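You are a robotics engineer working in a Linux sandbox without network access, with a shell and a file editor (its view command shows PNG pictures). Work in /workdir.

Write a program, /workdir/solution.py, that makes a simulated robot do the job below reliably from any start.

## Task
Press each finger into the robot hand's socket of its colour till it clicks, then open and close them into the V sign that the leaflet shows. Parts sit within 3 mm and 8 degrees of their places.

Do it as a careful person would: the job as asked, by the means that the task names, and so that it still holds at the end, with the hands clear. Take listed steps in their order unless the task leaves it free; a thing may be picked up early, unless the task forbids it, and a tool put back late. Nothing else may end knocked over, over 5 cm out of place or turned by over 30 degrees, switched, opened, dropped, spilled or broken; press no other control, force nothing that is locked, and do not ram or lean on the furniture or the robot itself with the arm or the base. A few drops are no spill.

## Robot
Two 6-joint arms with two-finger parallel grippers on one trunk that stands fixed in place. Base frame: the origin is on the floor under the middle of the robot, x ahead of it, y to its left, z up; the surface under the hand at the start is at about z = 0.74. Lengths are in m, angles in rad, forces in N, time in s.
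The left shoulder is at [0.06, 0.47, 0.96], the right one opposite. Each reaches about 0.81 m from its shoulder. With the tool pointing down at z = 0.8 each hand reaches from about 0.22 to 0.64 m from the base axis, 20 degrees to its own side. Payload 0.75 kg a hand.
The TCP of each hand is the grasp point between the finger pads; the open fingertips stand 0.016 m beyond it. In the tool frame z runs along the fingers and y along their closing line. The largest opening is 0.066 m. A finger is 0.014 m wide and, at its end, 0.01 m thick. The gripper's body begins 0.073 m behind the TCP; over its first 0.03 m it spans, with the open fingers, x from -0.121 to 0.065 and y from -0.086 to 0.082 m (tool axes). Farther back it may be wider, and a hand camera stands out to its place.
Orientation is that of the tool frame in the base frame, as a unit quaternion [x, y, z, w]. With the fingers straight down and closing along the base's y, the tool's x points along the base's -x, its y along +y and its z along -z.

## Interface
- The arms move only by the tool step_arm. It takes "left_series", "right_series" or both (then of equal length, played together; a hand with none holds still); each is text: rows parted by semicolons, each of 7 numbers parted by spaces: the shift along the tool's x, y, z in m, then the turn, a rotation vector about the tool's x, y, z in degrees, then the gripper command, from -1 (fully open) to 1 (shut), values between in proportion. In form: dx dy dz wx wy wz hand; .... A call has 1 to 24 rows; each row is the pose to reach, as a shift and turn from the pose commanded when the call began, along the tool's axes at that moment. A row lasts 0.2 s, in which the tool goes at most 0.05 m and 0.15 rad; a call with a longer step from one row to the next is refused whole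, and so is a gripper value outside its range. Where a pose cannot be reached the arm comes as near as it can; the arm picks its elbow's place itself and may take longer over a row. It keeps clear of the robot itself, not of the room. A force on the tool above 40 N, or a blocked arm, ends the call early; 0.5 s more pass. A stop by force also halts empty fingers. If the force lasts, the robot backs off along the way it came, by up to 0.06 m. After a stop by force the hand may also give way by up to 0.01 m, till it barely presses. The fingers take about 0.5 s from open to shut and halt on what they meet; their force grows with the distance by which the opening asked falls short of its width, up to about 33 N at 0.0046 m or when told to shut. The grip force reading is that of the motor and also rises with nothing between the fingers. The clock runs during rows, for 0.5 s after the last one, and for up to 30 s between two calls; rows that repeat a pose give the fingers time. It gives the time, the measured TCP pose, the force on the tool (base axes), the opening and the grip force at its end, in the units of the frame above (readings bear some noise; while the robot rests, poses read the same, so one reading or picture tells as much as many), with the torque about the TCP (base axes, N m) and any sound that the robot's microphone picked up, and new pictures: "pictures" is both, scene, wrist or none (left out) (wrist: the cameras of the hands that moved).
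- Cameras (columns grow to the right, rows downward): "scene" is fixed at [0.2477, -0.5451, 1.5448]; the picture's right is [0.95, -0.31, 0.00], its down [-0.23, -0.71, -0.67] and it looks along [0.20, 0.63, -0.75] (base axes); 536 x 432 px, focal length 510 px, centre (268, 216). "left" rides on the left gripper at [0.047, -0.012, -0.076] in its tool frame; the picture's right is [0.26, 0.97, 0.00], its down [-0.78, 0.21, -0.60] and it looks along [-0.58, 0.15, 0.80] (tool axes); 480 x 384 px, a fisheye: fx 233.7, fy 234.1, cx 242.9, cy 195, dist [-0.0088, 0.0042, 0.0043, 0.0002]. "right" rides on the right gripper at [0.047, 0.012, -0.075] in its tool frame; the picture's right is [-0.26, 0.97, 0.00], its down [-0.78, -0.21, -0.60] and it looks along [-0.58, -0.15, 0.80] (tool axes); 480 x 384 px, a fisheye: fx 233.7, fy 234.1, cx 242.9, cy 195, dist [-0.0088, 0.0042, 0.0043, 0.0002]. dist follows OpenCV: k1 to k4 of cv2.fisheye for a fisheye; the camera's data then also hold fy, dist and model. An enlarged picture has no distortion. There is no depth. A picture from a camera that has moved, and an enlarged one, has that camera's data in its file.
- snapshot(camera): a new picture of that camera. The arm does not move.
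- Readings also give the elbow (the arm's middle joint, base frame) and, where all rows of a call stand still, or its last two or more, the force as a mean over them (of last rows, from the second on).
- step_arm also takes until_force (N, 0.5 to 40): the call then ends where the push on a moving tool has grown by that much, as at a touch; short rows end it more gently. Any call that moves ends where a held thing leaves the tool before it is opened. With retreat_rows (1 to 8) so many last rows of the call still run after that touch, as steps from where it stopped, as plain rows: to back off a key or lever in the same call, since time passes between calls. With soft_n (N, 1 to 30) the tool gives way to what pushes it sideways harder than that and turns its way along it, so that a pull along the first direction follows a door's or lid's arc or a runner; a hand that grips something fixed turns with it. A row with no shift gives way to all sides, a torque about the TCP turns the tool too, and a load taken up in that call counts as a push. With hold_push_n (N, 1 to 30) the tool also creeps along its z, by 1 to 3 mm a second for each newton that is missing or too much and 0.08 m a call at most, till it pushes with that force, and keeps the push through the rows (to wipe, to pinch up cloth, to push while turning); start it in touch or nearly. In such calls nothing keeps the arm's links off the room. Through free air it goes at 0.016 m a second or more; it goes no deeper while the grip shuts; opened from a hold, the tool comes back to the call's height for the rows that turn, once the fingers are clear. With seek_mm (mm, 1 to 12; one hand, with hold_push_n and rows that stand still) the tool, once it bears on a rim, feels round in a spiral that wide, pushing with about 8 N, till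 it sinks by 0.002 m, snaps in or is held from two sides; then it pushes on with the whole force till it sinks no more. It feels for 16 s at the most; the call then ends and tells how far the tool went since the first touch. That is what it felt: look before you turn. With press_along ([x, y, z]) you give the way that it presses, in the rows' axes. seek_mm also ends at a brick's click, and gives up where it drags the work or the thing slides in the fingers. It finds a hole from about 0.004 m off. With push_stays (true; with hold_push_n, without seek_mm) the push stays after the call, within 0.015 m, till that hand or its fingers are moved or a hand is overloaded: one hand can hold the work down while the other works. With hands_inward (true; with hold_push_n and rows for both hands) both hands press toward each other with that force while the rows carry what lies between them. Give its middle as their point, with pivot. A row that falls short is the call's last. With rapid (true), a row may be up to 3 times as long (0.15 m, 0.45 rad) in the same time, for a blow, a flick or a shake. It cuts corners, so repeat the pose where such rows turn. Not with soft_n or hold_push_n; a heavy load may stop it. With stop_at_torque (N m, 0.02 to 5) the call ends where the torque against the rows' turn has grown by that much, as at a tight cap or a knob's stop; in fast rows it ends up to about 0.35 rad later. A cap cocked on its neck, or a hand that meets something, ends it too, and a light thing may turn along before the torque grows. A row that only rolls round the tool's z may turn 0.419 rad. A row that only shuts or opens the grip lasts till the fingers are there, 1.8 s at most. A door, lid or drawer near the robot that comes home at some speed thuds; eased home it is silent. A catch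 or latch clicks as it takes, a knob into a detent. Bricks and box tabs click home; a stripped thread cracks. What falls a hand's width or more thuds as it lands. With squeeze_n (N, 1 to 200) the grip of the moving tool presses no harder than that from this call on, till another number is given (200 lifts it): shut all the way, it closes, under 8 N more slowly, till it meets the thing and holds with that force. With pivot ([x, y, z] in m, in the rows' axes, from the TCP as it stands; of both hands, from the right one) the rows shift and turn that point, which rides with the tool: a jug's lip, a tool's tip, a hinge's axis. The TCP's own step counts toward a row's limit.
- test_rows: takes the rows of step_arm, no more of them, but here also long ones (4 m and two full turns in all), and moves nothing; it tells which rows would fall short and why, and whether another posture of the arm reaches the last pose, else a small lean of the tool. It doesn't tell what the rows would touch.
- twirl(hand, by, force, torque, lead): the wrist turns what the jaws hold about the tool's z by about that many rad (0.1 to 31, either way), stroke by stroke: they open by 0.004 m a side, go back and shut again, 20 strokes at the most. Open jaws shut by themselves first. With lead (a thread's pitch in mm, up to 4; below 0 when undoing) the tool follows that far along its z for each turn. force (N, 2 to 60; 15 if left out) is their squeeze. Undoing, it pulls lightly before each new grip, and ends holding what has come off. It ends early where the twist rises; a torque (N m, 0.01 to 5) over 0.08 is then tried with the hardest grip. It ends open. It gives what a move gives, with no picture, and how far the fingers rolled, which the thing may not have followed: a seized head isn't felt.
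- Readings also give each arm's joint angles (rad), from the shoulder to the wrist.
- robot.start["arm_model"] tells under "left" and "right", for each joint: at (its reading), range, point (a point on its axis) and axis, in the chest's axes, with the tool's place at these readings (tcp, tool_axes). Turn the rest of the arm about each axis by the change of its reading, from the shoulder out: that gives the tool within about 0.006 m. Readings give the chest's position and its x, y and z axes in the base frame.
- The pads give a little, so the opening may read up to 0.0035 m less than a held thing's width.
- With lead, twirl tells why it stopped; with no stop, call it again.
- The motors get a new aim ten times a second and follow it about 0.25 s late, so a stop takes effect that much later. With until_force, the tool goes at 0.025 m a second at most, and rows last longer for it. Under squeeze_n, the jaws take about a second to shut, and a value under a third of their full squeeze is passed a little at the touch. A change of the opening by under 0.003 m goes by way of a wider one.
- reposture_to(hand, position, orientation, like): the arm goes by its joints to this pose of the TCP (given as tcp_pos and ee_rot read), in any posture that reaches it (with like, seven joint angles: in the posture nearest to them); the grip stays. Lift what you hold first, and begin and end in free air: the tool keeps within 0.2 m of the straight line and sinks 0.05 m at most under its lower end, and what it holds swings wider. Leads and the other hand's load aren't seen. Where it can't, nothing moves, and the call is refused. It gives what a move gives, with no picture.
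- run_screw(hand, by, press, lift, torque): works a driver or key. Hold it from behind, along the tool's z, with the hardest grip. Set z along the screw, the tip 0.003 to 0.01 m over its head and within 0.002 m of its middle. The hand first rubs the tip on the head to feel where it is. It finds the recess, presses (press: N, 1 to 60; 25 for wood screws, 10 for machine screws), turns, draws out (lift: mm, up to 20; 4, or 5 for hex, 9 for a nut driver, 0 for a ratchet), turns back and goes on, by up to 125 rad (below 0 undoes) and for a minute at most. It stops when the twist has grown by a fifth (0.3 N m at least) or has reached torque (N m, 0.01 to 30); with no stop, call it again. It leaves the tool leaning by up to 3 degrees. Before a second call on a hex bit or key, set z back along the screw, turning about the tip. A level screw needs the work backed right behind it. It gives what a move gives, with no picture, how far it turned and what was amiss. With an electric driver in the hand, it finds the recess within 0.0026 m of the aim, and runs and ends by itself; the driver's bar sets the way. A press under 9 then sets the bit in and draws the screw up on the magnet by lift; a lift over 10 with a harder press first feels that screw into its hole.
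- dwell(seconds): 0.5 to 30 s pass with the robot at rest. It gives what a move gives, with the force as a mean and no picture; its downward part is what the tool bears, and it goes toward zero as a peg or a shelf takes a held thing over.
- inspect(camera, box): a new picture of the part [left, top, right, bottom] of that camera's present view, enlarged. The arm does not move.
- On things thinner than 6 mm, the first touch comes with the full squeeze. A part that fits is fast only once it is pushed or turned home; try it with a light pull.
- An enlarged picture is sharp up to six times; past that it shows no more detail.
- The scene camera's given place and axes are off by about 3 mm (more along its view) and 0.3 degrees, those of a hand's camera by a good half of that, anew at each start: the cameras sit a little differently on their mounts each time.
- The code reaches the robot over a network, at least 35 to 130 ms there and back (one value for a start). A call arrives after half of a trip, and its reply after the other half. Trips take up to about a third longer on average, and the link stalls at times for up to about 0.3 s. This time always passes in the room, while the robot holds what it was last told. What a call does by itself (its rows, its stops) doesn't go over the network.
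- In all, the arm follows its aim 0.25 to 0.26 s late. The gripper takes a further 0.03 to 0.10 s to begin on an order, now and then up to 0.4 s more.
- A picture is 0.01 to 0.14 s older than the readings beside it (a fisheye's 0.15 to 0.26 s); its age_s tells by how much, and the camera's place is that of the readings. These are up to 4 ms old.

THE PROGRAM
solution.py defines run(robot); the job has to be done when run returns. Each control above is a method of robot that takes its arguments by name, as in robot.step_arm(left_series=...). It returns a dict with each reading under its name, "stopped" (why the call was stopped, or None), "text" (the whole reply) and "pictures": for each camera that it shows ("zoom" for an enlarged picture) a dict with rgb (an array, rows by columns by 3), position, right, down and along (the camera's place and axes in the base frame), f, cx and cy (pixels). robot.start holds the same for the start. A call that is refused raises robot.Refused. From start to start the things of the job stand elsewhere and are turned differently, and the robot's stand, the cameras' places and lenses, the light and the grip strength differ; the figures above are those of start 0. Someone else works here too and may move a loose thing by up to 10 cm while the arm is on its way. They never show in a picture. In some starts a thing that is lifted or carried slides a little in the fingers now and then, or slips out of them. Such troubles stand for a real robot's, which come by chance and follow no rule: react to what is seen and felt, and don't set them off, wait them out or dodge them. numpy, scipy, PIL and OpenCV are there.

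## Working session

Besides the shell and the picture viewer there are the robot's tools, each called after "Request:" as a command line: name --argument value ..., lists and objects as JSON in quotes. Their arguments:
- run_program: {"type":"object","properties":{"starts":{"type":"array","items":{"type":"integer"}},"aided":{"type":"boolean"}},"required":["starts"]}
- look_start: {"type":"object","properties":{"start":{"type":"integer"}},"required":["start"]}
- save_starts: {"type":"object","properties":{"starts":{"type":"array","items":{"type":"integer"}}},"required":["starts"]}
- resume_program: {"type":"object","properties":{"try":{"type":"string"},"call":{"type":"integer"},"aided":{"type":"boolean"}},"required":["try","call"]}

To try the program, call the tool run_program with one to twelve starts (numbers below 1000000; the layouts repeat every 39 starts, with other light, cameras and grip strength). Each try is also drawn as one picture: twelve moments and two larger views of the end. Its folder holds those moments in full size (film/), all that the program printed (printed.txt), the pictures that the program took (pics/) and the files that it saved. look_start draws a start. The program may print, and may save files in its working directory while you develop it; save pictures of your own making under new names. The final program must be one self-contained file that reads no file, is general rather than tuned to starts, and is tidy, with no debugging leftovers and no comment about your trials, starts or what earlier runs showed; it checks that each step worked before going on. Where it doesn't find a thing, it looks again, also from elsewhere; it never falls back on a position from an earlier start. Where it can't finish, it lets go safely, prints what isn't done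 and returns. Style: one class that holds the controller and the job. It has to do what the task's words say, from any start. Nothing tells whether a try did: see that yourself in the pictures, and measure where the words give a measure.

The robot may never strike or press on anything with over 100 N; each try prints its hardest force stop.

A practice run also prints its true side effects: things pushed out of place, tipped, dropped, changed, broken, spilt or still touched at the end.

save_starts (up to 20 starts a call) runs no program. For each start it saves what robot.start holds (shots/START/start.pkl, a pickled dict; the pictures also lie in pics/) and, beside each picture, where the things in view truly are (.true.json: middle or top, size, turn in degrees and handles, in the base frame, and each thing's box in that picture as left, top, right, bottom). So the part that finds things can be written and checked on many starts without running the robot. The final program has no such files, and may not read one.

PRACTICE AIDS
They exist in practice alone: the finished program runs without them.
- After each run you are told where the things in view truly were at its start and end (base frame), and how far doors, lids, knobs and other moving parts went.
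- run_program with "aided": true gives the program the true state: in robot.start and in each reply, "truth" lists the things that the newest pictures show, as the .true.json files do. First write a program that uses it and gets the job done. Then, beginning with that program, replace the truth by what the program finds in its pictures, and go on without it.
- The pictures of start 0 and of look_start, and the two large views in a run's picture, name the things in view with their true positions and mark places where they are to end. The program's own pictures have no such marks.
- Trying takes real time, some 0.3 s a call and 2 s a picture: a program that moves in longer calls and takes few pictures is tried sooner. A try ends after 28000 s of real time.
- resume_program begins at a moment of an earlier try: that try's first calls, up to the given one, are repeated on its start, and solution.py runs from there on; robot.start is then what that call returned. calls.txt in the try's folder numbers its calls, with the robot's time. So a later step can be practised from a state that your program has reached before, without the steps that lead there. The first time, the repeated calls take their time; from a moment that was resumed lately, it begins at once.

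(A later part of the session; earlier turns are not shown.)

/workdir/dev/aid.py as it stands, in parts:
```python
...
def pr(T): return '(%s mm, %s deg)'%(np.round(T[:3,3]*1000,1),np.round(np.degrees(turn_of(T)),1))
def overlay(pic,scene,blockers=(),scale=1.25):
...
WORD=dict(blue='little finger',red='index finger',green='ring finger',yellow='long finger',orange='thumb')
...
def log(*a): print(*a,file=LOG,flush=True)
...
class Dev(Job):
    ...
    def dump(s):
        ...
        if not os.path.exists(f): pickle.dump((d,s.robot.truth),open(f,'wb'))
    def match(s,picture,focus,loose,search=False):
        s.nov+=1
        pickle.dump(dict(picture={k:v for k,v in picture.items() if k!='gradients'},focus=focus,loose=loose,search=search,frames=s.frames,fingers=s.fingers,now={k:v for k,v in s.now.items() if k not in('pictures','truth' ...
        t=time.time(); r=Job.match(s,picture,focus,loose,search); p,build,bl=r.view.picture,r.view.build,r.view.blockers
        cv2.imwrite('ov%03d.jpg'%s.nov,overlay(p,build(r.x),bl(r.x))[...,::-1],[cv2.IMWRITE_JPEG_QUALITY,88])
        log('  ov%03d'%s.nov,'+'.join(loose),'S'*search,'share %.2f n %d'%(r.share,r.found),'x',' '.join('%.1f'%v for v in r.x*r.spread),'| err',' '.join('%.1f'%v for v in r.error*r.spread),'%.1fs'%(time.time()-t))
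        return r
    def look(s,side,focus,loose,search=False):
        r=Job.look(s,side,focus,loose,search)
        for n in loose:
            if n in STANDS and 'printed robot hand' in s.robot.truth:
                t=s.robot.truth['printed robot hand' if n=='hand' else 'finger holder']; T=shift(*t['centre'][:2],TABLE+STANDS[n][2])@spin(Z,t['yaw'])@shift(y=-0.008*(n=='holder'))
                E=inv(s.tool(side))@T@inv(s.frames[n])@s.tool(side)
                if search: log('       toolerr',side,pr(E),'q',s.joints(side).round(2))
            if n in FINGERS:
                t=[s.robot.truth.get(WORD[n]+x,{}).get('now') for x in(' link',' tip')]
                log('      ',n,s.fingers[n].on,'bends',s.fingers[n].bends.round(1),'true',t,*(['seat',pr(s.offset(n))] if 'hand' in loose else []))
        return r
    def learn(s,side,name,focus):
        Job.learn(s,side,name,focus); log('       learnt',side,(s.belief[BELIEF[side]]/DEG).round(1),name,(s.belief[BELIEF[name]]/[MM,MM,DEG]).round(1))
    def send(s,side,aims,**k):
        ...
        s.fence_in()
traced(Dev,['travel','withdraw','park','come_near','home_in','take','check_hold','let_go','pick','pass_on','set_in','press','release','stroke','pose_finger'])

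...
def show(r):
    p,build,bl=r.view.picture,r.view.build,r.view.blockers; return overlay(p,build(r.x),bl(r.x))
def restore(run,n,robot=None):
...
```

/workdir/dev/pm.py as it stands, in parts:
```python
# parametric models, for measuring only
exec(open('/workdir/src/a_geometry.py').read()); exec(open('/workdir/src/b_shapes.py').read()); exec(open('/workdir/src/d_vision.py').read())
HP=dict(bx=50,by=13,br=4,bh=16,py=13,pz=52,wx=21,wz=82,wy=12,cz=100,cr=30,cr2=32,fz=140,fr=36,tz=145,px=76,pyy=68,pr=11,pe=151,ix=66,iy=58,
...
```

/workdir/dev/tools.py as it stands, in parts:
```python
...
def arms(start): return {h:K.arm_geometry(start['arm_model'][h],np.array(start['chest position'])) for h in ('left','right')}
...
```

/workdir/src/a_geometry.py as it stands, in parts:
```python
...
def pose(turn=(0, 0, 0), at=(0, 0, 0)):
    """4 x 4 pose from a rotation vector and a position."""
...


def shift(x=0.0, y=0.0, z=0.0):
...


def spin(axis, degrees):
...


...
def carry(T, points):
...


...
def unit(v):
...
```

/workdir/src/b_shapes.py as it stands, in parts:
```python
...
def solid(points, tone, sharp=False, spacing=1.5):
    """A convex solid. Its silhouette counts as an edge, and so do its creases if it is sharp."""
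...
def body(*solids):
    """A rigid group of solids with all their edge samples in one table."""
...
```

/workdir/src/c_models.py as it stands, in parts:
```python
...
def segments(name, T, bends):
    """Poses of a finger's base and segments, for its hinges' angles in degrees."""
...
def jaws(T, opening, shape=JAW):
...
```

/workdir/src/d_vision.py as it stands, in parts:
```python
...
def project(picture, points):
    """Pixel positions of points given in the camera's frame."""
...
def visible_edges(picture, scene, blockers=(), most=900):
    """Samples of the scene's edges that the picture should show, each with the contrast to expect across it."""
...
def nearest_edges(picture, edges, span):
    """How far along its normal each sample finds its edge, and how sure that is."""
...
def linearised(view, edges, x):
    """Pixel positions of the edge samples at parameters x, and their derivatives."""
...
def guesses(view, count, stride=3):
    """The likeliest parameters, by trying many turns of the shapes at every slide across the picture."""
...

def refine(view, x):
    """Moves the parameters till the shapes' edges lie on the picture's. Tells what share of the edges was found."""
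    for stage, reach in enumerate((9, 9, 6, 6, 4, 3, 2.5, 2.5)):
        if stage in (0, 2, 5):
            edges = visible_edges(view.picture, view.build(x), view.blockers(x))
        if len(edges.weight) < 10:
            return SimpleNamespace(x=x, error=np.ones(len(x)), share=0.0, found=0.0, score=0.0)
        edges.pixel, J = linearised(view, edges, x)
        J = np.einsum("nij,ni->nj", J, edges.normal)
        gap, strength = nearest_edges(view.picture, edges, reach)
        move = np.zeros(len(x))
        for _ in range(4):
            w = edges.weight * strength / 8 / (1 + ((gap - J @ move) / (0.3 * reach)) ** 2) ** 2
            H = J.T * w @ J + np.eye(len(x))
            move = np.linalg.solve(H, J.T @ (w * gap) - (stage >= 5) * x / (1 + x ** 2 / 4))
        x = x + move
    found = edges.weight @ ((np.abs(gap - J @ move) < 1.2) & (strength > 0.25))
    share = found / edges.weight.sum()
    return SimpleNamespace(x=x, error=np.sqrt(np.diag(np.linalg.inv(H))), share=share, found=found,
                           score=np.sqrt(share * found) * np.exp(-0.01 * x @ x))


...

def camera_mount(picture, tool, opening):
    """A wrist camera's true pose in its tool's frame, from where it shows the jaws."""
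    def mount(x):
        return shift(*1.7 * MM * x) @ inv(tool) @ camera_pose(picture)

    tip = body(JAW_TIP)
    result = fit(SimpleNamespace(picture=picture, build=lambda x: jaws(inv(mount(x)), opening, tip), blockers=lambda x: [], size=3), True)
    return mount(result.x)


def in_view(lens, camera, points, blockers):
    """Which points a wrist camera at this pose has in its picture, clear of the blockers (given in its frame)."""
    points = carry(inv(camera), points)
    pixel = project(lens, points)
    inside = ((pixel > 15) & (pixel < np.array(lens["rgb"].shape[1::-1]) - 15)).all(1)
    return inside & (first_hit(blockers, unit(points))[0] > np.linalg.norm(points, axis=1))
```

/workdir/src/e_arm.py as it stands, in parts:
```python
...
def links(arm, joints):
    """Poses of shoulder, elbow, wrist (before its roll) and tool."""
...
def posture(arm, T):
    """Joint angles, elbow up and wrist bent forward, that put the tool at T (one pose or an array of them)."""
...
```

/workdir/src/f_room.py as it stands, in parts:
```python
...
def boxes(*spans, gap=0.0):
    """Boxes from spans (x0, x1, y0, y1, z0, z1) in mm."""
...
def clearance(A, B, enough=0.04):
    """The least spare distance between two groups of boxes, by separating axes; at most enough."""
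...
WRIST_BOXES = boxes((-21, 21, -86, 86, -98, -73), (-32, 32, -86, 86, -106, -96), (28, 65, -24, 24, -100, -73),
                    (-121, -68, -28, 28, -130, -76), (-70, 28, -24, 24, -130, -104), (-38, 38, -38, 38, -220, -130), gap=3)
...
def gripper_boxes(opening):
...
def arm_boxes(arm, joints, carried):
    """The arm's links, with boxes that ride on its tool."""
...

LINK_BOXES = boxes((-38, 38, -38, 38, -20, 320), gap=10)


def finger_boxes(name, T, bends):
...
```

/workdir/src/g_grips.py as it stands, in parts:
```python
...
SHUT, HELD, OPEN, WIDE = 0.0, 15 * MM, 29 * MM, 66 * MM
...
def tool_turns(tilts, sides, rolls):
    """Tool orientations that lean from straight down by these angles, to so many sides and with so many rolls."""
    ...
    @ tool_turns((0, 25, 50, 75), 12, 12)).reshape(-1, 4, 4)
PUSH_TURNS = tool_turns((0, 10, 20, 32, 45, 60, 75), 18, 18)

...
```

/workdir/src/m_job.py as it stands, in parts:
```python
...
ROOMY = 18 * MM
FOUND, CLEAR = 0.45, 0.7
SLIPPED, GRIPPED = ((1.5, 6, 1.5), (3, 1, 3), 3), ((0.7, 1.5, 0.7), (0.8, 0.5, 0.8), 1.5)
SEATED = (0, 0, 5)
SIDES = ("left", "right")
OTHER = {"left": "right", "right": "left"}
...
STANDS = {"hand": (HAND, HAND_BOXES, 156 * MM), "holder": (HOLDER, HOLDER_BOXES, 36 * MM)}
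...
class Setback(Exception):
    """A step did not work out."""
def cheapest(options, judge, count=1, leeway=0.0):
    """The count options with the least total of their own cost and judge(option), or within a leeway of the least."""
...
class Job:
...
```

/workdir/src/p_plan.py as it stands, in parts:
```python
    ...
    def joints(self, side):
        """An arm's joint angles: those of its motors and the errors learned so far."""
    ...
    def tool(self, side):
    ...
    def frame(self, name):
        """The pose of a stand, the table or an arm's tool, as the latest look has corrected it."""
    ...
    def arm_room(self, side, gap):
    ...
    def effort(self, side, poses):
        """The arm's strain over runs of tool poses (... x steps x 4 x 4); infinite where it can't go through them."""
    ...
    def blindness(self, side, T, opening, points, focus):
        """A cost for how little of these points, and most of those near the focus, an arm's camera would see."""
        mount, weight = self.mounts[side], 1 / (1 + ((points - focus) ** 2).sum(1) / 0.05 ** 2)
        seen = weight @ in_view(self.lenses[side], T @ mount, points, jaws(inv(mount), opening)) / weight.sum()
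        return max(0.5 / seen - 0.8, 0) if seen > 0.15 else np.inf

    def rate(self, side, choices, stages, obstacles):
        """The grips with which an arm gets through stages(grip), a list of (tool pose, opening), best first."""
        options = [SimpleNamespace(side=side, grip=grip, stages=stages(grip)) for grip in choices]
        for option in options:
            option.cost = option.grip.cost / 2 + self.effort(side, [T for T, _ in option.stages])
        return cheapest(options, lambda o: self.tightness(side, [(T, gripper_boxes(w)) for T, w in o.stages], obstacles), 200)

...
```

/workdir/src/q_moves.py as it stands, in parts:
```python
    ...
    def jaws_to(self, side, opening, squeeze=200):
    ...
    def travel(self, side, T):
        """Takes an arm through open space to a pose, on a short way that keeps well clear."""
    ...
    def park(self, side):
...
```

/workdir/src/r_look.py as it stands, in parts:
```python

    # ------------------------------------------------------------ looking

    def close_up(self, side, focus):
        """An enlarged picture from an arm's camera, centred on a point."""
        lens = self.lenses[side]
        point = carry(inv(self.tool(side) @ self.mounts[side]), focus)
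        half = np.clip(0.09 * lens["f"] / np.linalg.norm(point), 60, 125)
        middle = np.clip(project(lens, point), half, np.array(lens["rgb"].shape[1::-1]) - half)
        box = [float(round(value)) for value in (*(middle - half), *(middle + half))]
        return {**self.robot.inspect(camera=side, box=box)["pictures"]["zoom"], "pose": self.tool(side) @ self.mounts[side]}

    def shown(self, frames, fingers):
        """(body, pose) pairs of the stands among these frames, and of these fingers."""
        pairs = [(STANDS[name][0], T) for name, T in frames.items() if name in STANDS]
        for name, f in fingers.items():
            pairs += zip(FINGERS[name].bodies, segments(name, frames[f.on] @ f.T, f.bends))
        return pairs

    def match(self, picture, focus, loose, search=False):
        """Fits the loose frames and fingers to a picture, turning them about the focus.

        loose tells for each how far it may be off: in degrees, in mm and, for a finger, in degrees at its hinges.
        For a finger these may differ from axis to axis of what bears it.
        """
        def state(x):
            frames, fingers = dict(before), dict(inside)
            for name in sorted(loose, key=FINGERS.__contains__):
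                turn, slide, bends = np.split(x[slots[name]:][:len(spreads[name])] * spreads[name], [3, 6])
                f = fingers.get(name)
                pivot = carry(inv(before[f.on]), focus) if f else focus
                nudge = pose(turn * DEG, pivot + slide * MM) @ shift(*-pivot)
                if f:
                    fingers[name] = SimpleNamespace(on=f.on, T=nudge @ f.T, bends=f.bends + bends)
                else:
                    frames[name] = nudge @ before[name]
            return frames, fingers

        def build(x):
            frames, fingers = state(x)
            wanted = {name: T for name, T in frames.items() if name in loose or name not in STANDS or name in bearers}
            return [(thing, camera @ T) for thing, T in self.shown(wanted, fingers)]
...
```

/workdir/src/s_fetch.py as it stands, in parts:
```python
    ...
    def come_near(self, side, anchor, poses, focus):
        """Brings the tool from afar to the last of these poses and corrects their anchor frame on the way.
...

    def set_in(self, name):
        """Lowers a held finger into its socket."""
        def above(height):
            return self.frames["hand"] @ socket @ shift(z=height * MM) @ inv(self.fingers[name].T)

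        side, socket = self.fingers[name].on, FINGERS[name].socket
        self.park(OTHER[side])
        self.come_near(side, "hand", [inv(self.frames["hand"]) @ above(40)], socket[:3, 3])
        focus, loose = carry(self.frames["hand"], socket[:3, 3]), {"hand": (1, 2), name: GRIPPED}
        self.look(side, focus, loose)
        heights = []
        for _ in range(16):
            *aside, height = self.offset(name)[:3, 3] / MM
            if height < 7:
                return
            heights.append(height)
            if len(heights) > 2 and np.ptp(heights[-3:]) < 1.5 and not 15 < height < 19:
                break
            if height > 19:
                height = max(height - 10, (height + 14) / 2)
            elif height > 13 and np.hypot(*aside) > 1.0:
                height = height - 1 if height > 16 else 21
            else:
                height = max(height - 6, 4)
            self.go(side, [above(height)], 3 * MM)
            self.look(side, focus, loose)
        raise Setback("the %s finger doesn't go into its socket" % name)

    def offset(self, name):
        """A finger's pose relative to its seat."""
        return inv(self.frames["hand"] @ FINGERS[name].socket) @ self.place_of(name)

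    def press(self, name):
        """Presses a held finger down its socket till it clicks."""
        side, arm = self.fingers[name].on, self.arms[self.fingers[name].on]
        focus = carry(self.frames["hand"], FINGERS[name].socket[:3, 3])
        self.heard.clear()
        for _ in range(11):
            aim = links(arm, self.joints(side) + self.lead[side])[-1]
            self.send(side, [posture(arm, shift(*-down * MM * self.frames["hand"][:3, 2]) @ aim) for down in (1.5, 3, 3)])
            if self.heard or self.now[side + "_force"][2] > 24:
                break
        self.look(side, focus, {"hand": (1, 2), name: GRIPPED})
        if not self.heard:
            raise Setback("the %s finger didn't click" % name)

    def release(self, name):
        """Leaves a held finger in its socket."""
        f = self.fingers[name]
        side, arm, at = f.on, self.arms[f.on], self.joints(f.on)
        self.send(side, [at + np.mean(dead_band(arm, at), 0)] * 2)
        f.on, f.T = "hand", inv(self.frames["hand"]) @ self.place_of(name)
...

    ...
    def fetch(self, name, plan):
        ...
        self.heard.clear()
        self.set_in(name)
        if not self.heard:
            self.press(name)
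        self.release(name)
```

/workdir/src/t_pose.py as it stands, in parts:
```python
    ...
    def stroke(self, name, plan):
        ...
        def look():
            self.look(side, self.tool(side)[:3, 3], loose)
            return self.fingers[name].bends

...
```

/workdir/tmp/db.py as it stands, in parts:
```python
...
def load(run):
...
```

View /workdir/tmp/m.png

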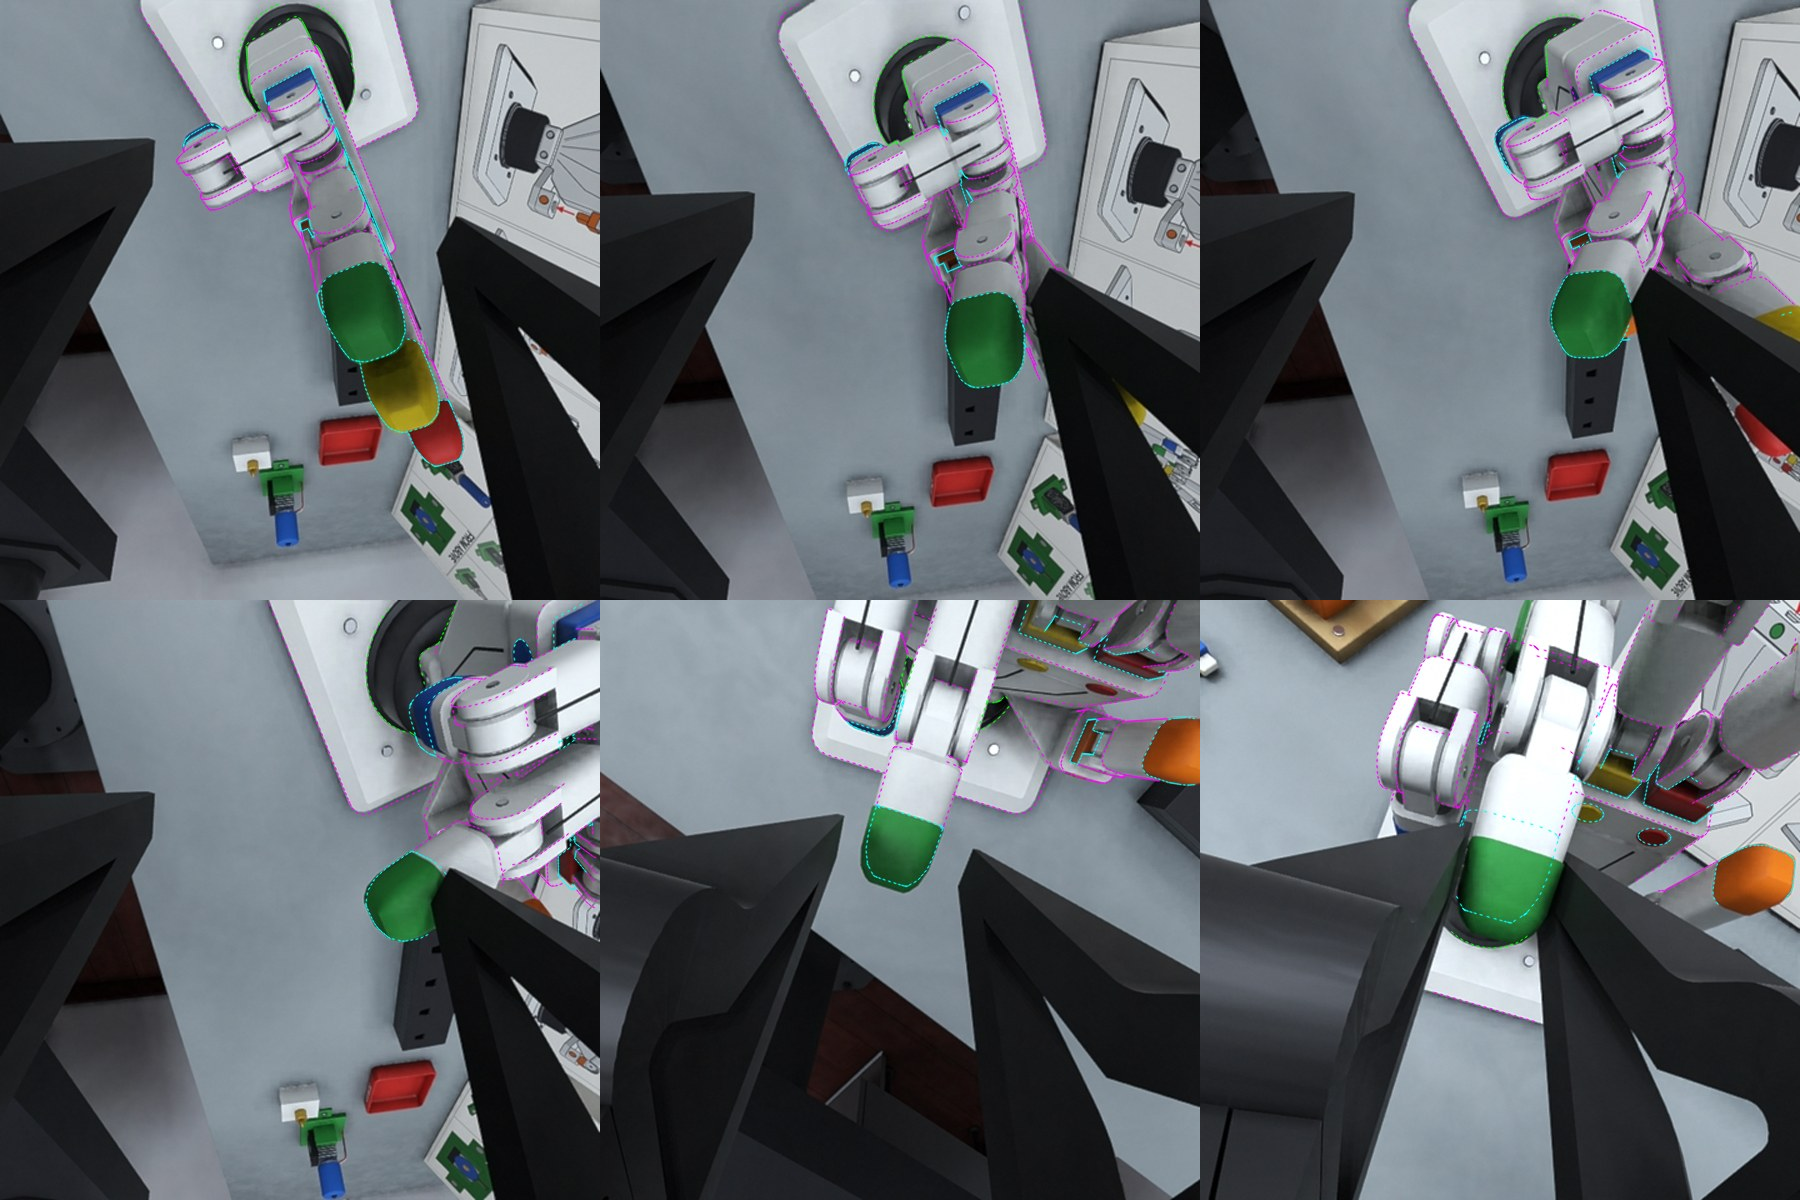

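```bash
cd /workdir; python3 - <<'E'
import pickle,glob,sys
sys.path.insert(0,'dev'); from aid import *
for run in('021_start1','023_start1'):
  last=None
  for f in sorted(glob.glob('runs/%s/lk*.pkl'%run)):
    th=pickle.load(open(f,'rb'))['truth']
    t=th.get('printed ring finger'); H=th['printed robot hand']
    s=(t['centre'],t['yaw'],t['tilt'],th['ring finger link']['pivot'],th['ring finger tip']['pivot'],th['ring finger tip']['now'])
    if s!=last and (t['centre'][2]>0.89 and t['centre'][1]>0.1): print(run,f[-7:-4],s,H['tilt'])
    last=s
E
```

```text
021_start1 042 ([0.476, 0.122, 0.967], -66.0, 1, [0.476, 0.122, 0.981], [0.475, 0.127, 1.022], 0.1) 0
021_start1 043 ([0.479, 0.124, 0.951], -66.0, 0, [0.479, 0.124, 0.965], [0.476, 0.129, 1.006], 0.1) 0
021_start1 044 ([0.477, 0.122, 0.933], -66.0, 1, [0.478, 0.122, 0.947], [0.476, 0.128, 0.988], 0.1) 0
021_start1 046 ([0.478, 0.121, 0.918], -66.0, 1, [0.478, 0.121, 0.932], [0.476, 0.126, 0.973], 0.1) 0
021_start1 047 ([0.479, 0.12, 0.907], -66.0, 2, [0.479, 0.121, 0.921], [0.477, 0.126, 0.962], -0.0) 0
021_start1 048 ([0.48, 0.121, 0.901], -66.0, 1, [0.481, 0.121, 0.915], [0.479, 0.126, 0.956], -0.0) 1
021_start1 049 ([0.478, 0.12, 0.9], -66.0, 0, [0.478, 0.12, 0.914], [0.476, 0.125, 0.955], 0.0) 0
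021_start1 095 ([0.48, 0.121, 0.901], -66.0, 0, [0.48, 0.121, 0.915], [0.478, 0.126, 0.955], 0.0) 0
021_start1 097 ([0.478, 0.121, 0.9], -66.0, 0, [0.478, 0.121, 0.914], [0.476, 0.125, 0.955], 0.0) 0
021_start1 116 ([0.479, 0.12, 0.9], -66.0, 0, [0.479, 0.12, 0.914], [0.476, 0.125, 0.955], 0.0) 0
021_start1 125 ([0.478, 0.12, 0.9], -66.0, 0, [0.478, 0.12, 0.914], [0.476, 0.125, 0.955], 0.0) 0
021_start1 142 ([0.478, 0.119, 0.9], -67.0, 0, [0.478, 0.119, 0.914], [0.475, 0.124, 0.955], 0.0) 0
021_start1 143 ([0.477, 0.119, 0.9], -68.0, 0, [0.477, 0.119, 0.914], [0.475, 0.124, 0.955], 0.0) 0
021_start1 144 ([0.477, 0.118, 0.9], -68.0, 0, [0.477, 0.118, 0.914], [0.475, 0.123, 0.955], 0.0) 0
021_start1 155 ([0.477, 0.118, 0.9], -69.0, 0, [0.477, 0.118, 0.914], [0.475, 0.123, 0.955], 0.0) 0
021_start1 156 ([0.476, 0.118, 0.9], -69.0, 0, [0.476, 0.118, 0.914], [0.474, 0.122, 0.955], 0.0) 0
023_start1 001 ([0.478, 0.12, 0.901], -67.0, 0, [0.478, 0.12, 0.915], [0.476, 0.125, 0.956], 2.8) 0
023_start1 033 ([0.478, 0.12, 0.901], -66.0, 0, [0.478, 0.12, 0.915], [0.476, 0.124, 0.956], 2.8) 0
023_start1 038 ([0.478, 0.119, 0.902], -66.0, 0, [0.478, 0.119, 0.916], [0.476, 0.124, 0.956], 2.8) 0
023_start1 039 ([0.478, 0.119, 0.902], -66.0, 0, [0.478, 0.119, 0.916], [0.476, 0.123, 0.956], 2.8) 0
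023_start1 040 ([0.478, 0.119, 0.901], -65.0, 0, [0.478, 0.119, 0.915], [0.476, 0.124, 0.956], 2.8) 0
023_start1 071 ([0.477, 0.119, 0.902], -65.0, 4, [0.476, 0.119, 0.916], [0.471, 0.122, 0.956], 2.8) 0
023_start1 073 ([0.477, 0.119, 0.902], -65.0, 5, [0.476, 0.118, 0.916], [0.464, 0.119, 0.955], 2.9) 0
023_start1 075 ([0.477, 0.119, 0.902], -65.0, 5, [0.476, 0.118, 0.916], [0.46, 0.116, 0.954], 3.0) 0
023_start1 077 ([0.477, 0.119, 0.902], -65.0, 5, [0.476, 0.118, 0.916], [0.455, 0.114, 0.951], 3.1) 0
023_start1 079 ([0.477, 0.119, 0.902], -65.0, 5, [0.476, 0.119, 0.916], [0.452, 0.112, 0.948], 3.2) 0
023_start1 081 ([0.477, 0.119, 0.902], -65.0, 5, [0.476, 0.119, 0.916], [0.448, 0.11, 0.945], 3.4) 0
023_start1 083 ([0.477, 0.119, 0.902], -65.0, 5, [0.476, 0.118, 0.916], [0.447, 0.109, 0.942], 3.5) 0
023_start1 085 ([0.477, 0.119, 0.902], -65.0, 5, [0.476, 0.118, 0.916], [0.443, 0.106, 0.937], 3.6) 0
023_start1 087 ([0.477, 0.119, 0.902], -65.0, 5, [0.476, 0.119, 0.916], [0.441, 0.105, 0.932], 3.7) 0
023_start1 089 ([0.477, 0.119, 0.902], -65.0, 5, [0.476, 0.119, 0.916], [0.44, 0.104, 0.93], 3.9) 0
023_start1 091 ([0.478, 0.119, 0.902], -65.0, 2, [0.477, 0.119, 0.916], [0.442, 0.105, 0.932], 4.0) 0
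023_start1 098 ([0.478, 0.118, 0.907], -68.0, 6, [0.478, 0.117, 0.921], [0.443, 0.103, 0.937], 14.1) 0
023_start1 100 ([0.48, 0.126, 0.914], -63.0, 13, [0.479, 0.123, 0.928], [0.444, 0.105, 0.939], 17.2) 0
023_start1 102 ([0.482, 0.127, 0.917], -63.0, 15, [0.48, 0.124, 0.931], [0.444, 0.106, 0.94], 22.2) 0
023_start1 104 ([0.485, 0.128, 0.918], -62.0, 15, [0.483, 0.125, 0.932], [0.447, 0.107, 0.94], 29.7) 0
023_start1 106 ([0.487, 0.13, 0.919], -61.0, 16, [0.485, 0.126, 0.932], [0.45, 0.108, 0.94], 37.3) 0
```

```bash
cd /workdir; python3 - <<'E'
p='src/d_vision.py'; s=open(p).read()
a=s.index('def refine(view, x):'); b=s.index('def camera_mount(')
s=s[:a]+'''def refine(views, x):
    """Moves the parameters till the shapes' edges lie on the pictures'. Tells how much of each body's edges was found."""
    for stage, reach in enumerate((9, 9, 6, 6, 4, 3, 2.5, 2.5)):
        if stage in (0, 2, 5):
            samples = [visible_edges(view.picture, view.build(x), view.blockers(x)) for view in views]
        rows = []
        for view, edges in zip(views, samples):
            edges.pixel, J = linearised(view, edges, x)
            rows.append((np.einsum("nij,ni->nj", J, edges.normal), *nearest_edges(view.picture, edges, reach), edges.weight, edges.link))
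        J, gap, strength, weight, link = map(np.concatenate, zip(*rows))
        move = np.zeros(len(x))
        for _ in range(4):
            w = weight * strength / 8 / (1 + ((gap - J @ move) / (0.3 * reach)) ** 2) ** 2
            H = J.T * w @ J + np.eye(len(x))
            move = np.linalg.solve(H, J.T @ (w * gap) - (stage >= 5) * x / (1 + x ** 2 / 4))
        x = x + move
    found = weight * ((np.abs(gap - J @ move) < 1.2) & (strength > 0.25))
    share = found.sum() / (weight.sum() + 10)
    return SimpleNamespace(x=x, error=np.sqrt(np.diag(np.linalg.inv(H))), share=share, link=link, weight=weight, found=found,
                           score=np.sqrt(share * found.sum()) * np.exp(-0.01 * x @ x))


def fit(views, search):
    """Fits the views' common parameters, each of which is expected within about 1 of 0.

    A view has a picture, build(parameters) and blockers(parameters), which give (body, pose in the camera's
    frame) pairs: of what is to be matched, and of what may hide it.
    """
    starts = [np.zeros(views[0].size)] + [x for view in views if search for x in guesses(view, 4 // len(views))]
    return max((refine(views, x) for x in starts), key=lambda result: result.score)


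'''+s[b:]
s=s.replace("result = fit(SimpleNamespace(picture=picture, build=lambda x: jaws(inv(mount(x)), opening, tip), blockers=lambda x: [], size=3), True)\n    return mount(result.x)",
"view = SimpleNamespace(picture=picture, build=lambda x: jaws(inv(mount(x)), opening, tip), blockers=lambda x: [], size=3)\n    return mount(fit([view], True).x)")
s=s.replace('''def in_view(lens, camera, points, blockers):
    """Which points a wrist camera at this pose has in its picture, clear of the blockers (given in its frame)."""
    points = carry(inv(camera), points)
''','''def in_view(lens, camera, points, blockers, depth=0.0):
    """Which points a camera at this pose has in its picture, at most a depth behind the blockers' surfaces."""
    points, blockers = carry(inv(camera), points), [(thing, inv(camera) @ T) for thing, T in blockers]
''')
s=s.replace("[0] > np.linalg.norm(points, axis=1))","[0] > np.linalg.norm(points, axis=1) - depth)")
open(p,'w').write(s)

p='src/f_room.py'; s=open(p).read()
s=s.replace('''LINK_BOXES = boxes((-38, 38, -38, 38, -20, 320), gap=10)

''','''def as_body(group):
    corners = np.array(list(itertools.product((-1, 1), repeat=3)))
    return body(*[solid(carry(box, corners * box[3, :3]) / MM, BLACK, spacing=500) for box in group])


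LINK_BOXES = boxes((-38, 38, -38, 38, -20, 320), gap=10)
WRIST, LINK = as_body(WRIST_BOXES), as_body(LINK_BOXES)

''')
open(p,'w').write(s)

p='src/p_plan.py'; s=open(p).read()
s=s.replace("in_view(self.lenses[side], T @ mount, points, jaws(inv(mount), opening))","in_view(self.lenses[side], T @ mount, points, jaws(T, opening))")
s=s.replace('''    def rate(self''','''    def vantage(self, side, points, blockers, preference):
        """A tool pose in open space from which an arm's camera sees most of the points, or None.

        preference(rays) gives a cost for the directions in which it may look at them.
        """
        def judge(option):
            gap = clearance(arm_boxes(self.arms[side], posture(self.arms[side], option.T), gripper_boxes(WIDE)), obstacles)
            if gap < ROOMY:
                return np.inf
            seen = in_view(self.lenses[side], option.T @ self.mounts[side], points, blockers + jaws(option.T, WIDE), 11 * MM).mean()
            return 4 * (1 - seen) + 20 * (0.04 - gap) if seen > 0.5 else np.inf

        obstacles = np.concatenate([self.obstacles(gap=15), self.arm_room(OTHER[side], 25)])
        sights = np.array([carry(self.mounts[side], distance * unit(Z - 0.2 * Y)) for distance in (0.18, 0.24, 0.31)])
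        poses = np.repeat(WATCH_TURNS[:, None], len(sights), 1)
        poses[..., :3, 3] = points.mean(0) - np.einsum("nij,kj->nki", WATCH_TURNS[:, :3, :3], sights)
        poses = poses.reshape(-1, 4, 4)
        rays = points.mean(0) - (poses @ self.mounts[side])[:, :3, 3]
        cost = self.effort(side, poses[:, None]) + np.linalg.norm(rays, axis=1) / 0.15 + preference(unit(rays))
        best = cheapest([SimpleNamespace(T=T, cost=c) for T, c in zip(poses, cost)], judge, leeway=0.2)
        return best[0].T if best else None

    def rate(self''')
open(p,'w').write(s)

p='src/g_grips.py'; s=open(p).read()
s=s.replace("PUSH_TURNS = ","WATCH_TURNS = tool_turns((0, 15, 30, 45, 60), 12, 18)\nPUSH_TURNS = ")
open(p,'w').write(s)

open('src/r_look.py','w').write('''
    # ------------------------------------------------------------ looking

    def close_up(self, side, focus):
        """An enlarged picture from an arm's camera, centred on a point."""
        lens = self.lenses[side]
        point = carry(inv(self.frame(side) @ self.mounts[side]), focus)
        half = np.clip(0.09 * lens["f"] / np.linalg.norm(point), 45, 125)
        middle = np.clip(project(lens, point), half, np.array(lens["rgb"].shape[1::-1]) - half)
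        box = [float(round(value)) for value in (*(middle - half), *(middle + half))]
        return {**self.robot.inspect(camera=side, box=box)["pictures"]["zoom"], "eye": side}

    def shown(self, frames, fingers):
        """(body, pose) pairs of the stands among these frames, and of these fingers."""
        pairs = [(STANDS[name][0], T) for name, T in frames.items() if name in STANDS]
        for name, f in fingers.items():
            pairs += zip(FINGERS[name].bodies, segments(name, frames[f.on] @ f.T, f.bends))
        return pairs

    def arm_shapes(self, side, tool):
        """(body, pose) pairs of an arm whose tool is seen at this pose, jaws first."""
        shoulder, elbow = links(self.arms[side], self.joints(side))[:2]
        return jaws(tool, self.now[side + "_grip_width"]) + [(WRIST, tool), (LINK, shoulder), (LINK, elbow)]

    def match(self, pictures, focus, loose, search=False):
        """Fits the loose frames and fingers to the pictures, turning them about the focus.

        loose tells for each how far it may be off: in degrees, in mm and, for a finger, in degrees at its hinges.
        For a finger these may differ from axis to axis of what bears it.
        """
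        def state(x):
            frames, fingers = dict(before), dict(inside)
            for name in sorted(loose, key=FINGERS.__contains__):
                turn, slide, bends = np.split(x[slots[name]:][:len(spreads[name])] * spreads[name], [3, 6])
                f = fingers.get(name)
                pivot = carry(inv(before[f.on]), focus) if f else focus
                nudge = pose(turn * DEG, pivot + slide * MM) @ shift(*-pivot)
                if f:
                    fingers[name] = SimpleNamespace(on=f.on, T=nudge @ f.T, bends=f.bends + bends)
                else:
                    frames[name] = nudge @ before[name]
            return frames, fingers

        def build(eye, x):
            frames, fingers = state(x)
            camera = inv(frames[eye] @ self.mounts[eye])
            return [(thing, camera @ T) for thing, T in self.shown({name: frames[name] for name in wanted}, fingers)]

        def blockers(eye, x):
            frames = state(x)[0]
            things = [pair for side in SIDES for pair in self.arm_shapes(side, frames[side])[:2 if side == eye else None]]
            things += self.shown({side: frames[side] for side in SIDES}, held)
            return [(thing, inv(frames[eye] @ self.mounts[eye]) @ T) for thing, T in things]

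        before = {name: self.frame(name) for name in self.frames}
        inside = {name: f for name, f in self.fingers.items() if name in loose or f.on in loose}
        held = {name: f for name, f in self.fingers.items() if name not in inside and f.on in SIDES}
        wanted = [name for name in before if name in loose or any(f.on == name for f in inside.values())]
        spreads = {name: np.concatenate([np.ones(3) * turn, np.ones(3) * slide, *(np.resize(b, len(inside[name].bends)) for b in bend)])
                   for name, (turn, slide, *bend) in loose.items()}
        slots = dict(zip(spreads, np.cumsum([0, *map(len, spreads.values())])))
        views = [SimpleNamespace(picture=picture, size=sum(map(len, spreads.values())), build=functools.partial(build, picture["eye"]),
                                 blockers=functools.partial(blockers, picture["eye"])) for picture in pictures]
        result = fit(views, search)
        result.views, result.spread, (result.frames, result.fingers) = views, np.concatenate([*spreads.values()]), state(result.x)
        owners = np.array([name for name in wanted if name in STANDS] + [name for name in inside for _ in FINGERS[name].bodies])
        result.shares = {name: (result.found @ (owners[result.link] == name) + 40) / (result.weight @ (owners[result.link] == name) + 60)
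                         for name in set(owners)}
        return result

    def adopt(self, result):
        for name, f in result.fingers.items():
            self.fingers[name] = SimpleNamespace(on=f.on, T=f.T, bends=np.clip(f.bends, 0, 95))
        self.frames.update({name: T @ inv(self.tool(name)) if name in SIDES else T for name, T in result.frames.items()})

    def look(self, eyes, focus, loose, search=False):
        """Corrects the loose frames and fingers by pictures from these cameras; searches wider if they match poorly."""
        pictures = [self.close_up(eye, focus) for eye in eyes]
        result = self.match(pictures, focus, loose, search)
        if result.share < CLEAR:
            wider = self.match(pictures, focus, {name: [2.5 * np.array(s) for s in spread] for name, spread in loose.items()}, True)
            result = wider if wider.score > 1.08 * result.score else result
        if result.share < FOUND:
            raise Setback("the %s camera doesn't find the %s" % (eyes[0], " and ".join(loose)))
        self.adopt(result)
        return result

    def watch(self, side, points, preference):
        """Takes an empty arm to where it sees these points on the hand. Tells whether there is such a place."""
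        other, focus = OTHER[side], points.mean(0)
        blockers = self.shown({name: self.frame(name) for name in self.frames}, self.fingers) + self.arm_shapes(other, self.frame(other))
        T = self.vantage(side, points, blockers, preference)
        if T is None:
            return False
        self.jaws_to(side, WIDE)
        self.travel(side, T)
        self.look([side], focus, {side: (3, 7), "hand": (0, 0)}, search=True)
        return True
''')
import re
for p in('src/s_fetch.py','src/t_pose.py'):
    s=open(p).read(); s=s.replace('self.look(side,','self.look([side],'); open(p,'w').write(s)

p='src/s_fetch.py'; s=open(p).read()
a=s.index('    def set_in('); b=s.index('    def offset(')
s=s[:a]+'''    def set_in(self, name):
        """Lowers a held finger into its socket and presses it home, with the other arm's camera watching from the side."""
        def above(height):
            return self.frames["hand"] @ socket @ shift(z=height * MM) @ inv(self.fingers[name].T)

        def look():
            self.look(eyes, focus, loose)
            *aside, height = carry(self.offset(name), -14 * MM * Z) / MM
            return np.hypot(*aside), height + 14

        side, socket = self.fingers[name].on, FINGERS[name].socket
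        self.park(OTHER[side])
        self.come_near(side, "hand", [inv(self.frames["hand"]) @ above(40)], socket[:3, 3])
        seat = self.frames["hand"] @ socket
        eyes, focus, loose = [side], carry(seat, 10 * MM * Z), {"hand": (1, 2), name: GRIPPED}
        look()
        self.go(side, [above(28)], 3 * MM)
        look()
        gap = carry(seat, np.array(list(itertools.product((-4, 4), (-4, 4), (0, 7, 14, 21)))) * MM)
        if self.watch(OTHER[side], gap, lambda rays: 2 * (1 - np.abs(rays @ seat[:3, 0]))):
            eyes, loose = [side, OTHER[side]], {**loose, OTHER[side]: (0.5, 1.5)}
        heights = []
        for _ in range(16):
            aside, height = look()
            heights.append(height)
            if height < 7 or self.heard:
                return self.press(name, look)
            if len(heights) > 2 and np.ptp(heights[-3:]) < 1.5 and not 15 < height < 19:
                break
            if height > 19:
                height = max(height - 10, (height + 14) / 2)
            elif height > 13 and aside > 1.2:
                height = height - 1 if height > 16 else 21
            else:
                height = max(height - 6, 4)
            self.go(side, [above(height)], 3 * MM)
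        raise Setback("the %s finger doesn't go into its socket" % name)

'''+s[b:]
a=s.index('    def press('); b=s.index('    def release(')
s=s[:a]+'''    def press(self, name, look):
        """Presses a held finger down its socket till it clicks."""
        side, arm = self.fingers[name].on, self.arms[self.fingers[name].on]
        for _ in range(11):
            if self.heard or self.now[side + "_force"][2] > 24:
                break
            aim = links(arm, self.joints(side) + self.lead[side])[-1]
            self.send(side, [posture(arm, shift(*-down * MM * self.frames["hand"][:3, 2]) @ aim) for down in (1.5, 3, 3)])
        look()
        if not self.heard:
            raise Setback("the %s finger didn't click" % name)

'''+s[b:]
s=s.replace('''        self.set_in(name)
        if not self.heard:
            self.press(name)
''','''        self.set_in(name)
''')
open(p,'w').write(s)
p='src/m_job.py'; s=open(p).read()
s=s.replace("((1.5, 6, 1.5), (3, 1, 3), 3), ((0.7, 1.5, 0.7), (0.8, 0.5, 0.8), 1.5)","((1.5, 6, 1.5), (3, 1, 3), (3, 1)), ((0.7, 1.5, 0.7), (0.8, 0.5, 0.8), (2, 0.5))")
open(p,'w').write(s)

p='dev/aid.py'; s=open(p).read()
a=s.index('    def match(s,'); b=s.index('        for n in loose:\n            if n in STANDS')
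s=s[:a]+'''    def match(s,pictures,focus,loose,search=False):
        s.nov+=1
        pickle.dump(dict(pictures=[{k:v for k,v in p.items() if k!='gradients'} for p in pictures],focus=focus,loose=loose,search=search,frames=s.frames,fingers=s.fingers,now={k:v for k,v in s.now.items() if k not in('pictures','truth')},truth=s.robot.truth,opening=s.opening,belief=s.belief,mounts=s.mounts,arms=s.arms),open('lk%03d.pkl'%s.nov,'wb'))
        t=time.time(); r=Job.match(s,pictures,focus,loose,search)
        cv2.imwrite('ov%03d.jpg'%s.nov,show(r)[...,::-1],[cv2.IMWRITE_JPEG_QUALITY,88])
        log('  ov%03d'%s.nov,''.join(p['eye'][0].upper() for p in pictures),'+'.join(loose),'S'*search,'share %.2f n %d'%(r.share,r.found.sum()),*['%s %.2f'%(n[:3],r.shares[n]) for n in loose if n in FINGERS],'x',' '.join('%.1f'%v for v in (r.x*r.spread)[r.spread>0]),'| err',' '.join('%.1f'%v for v in (r.error*r.spread)[r.spread>0]),'%.1fs'%(time.time()-t))
        return r
    def look(s,eyes,focus,loose,search=False):
        r=Job.look(s,eyes,focus,loose,search); side=eyes[0]
'''+s[b:]
s=s.replace("if search: log('       toolerr'","if search and side not in loose: log('       toolerr'")
s=s.replace("    p,build,bl=r.view.picture,r.view.build,r.view.blockers; return overlay(p,build(r.x),bl(r.x))","    ims=[overlay(v.picture,v.build(r.x),v.blockers(r.x)) for v in r.views]; h=max(i.shape[0] for i in ims)\n    return np.hstack([np.pad(i,((0,h-len(i)),(0,0),(0,0))) for i in ims])")
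s=s.replace("'stroke','pose_finger'])","'stroke','pose_finger','watch'])")
s=s.replace("""*(['seat',pr(s.offset(n))] if 'hand' in loose else []))""","""*(['seat',pr(s.offset(n)),'peg',(carry(s.offset(n),-14*MM*Z)/MM).round(1),'T',s.true_off(n)] if 'hand' in loose and s.fingers[n].on in SIDES else []))""")
s=s.replace("    def learn(s,side","""    def true_off(s,n):
        H,t=s.robot.truth['printed robot hand'],s.robot.truth.get(WORD[n]+(' link' if n!='orange' else ' tip'))
        return t and ((carry(inv(shift(*H['centre'][:2],0.896)@spin(Z,H['yaw'])@FINGERS[n].socket),t['pivot'])-18*MM*Z)/MM).round(0)
    def learn(s,side""")
open(p,'w').write(s)
E
cp tmp/sol_full.py solution.py; grep -n "look(" src/*.py | grep -v "def " | cut -c1-140
```

```text
src/r_look.py:97:        self.look([side], focus, {side: (3, 7), "hand": (0, 0)}, search=True)
src/s_fetch.py:13:        self.look([side], carry(base, focus), {anchor: (3, 7)}, search=True)
src/s_fetch.py:19:                self.look([side], carry(self.frame(anchor), focus), {anchor: (1, 2)})
src/s_fetch.py:25:            self.look([side], focus, loose)
src/s_fetch.py:36:        self.look([side], focus, loose)
src/s_fetch.py:49:        self.look([side], self.tool(side)[:3, 3], {name: SLIPPED}, search=True)
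src/s_fetch.py:81:            self.look(eyes, focus, loose)
src/s_fetch.py:90:        look()
src/s_fetch.py:92:        look()
src/s_fetch.py:98:            aside, height = look()
src/s_fetch.py:125:        look()
src/t_pose.py:7:            self.look([side], self.tool(side)[:3, 3], loose)
src/t_pose.py:18:        self.go(side, [between(*clear_of(look()), 0.5)])
src/t_pose.py:19:        look()
src/t_pose.py:32:            bends, before = look(), left
src/t_pose.py:39:        look()
```

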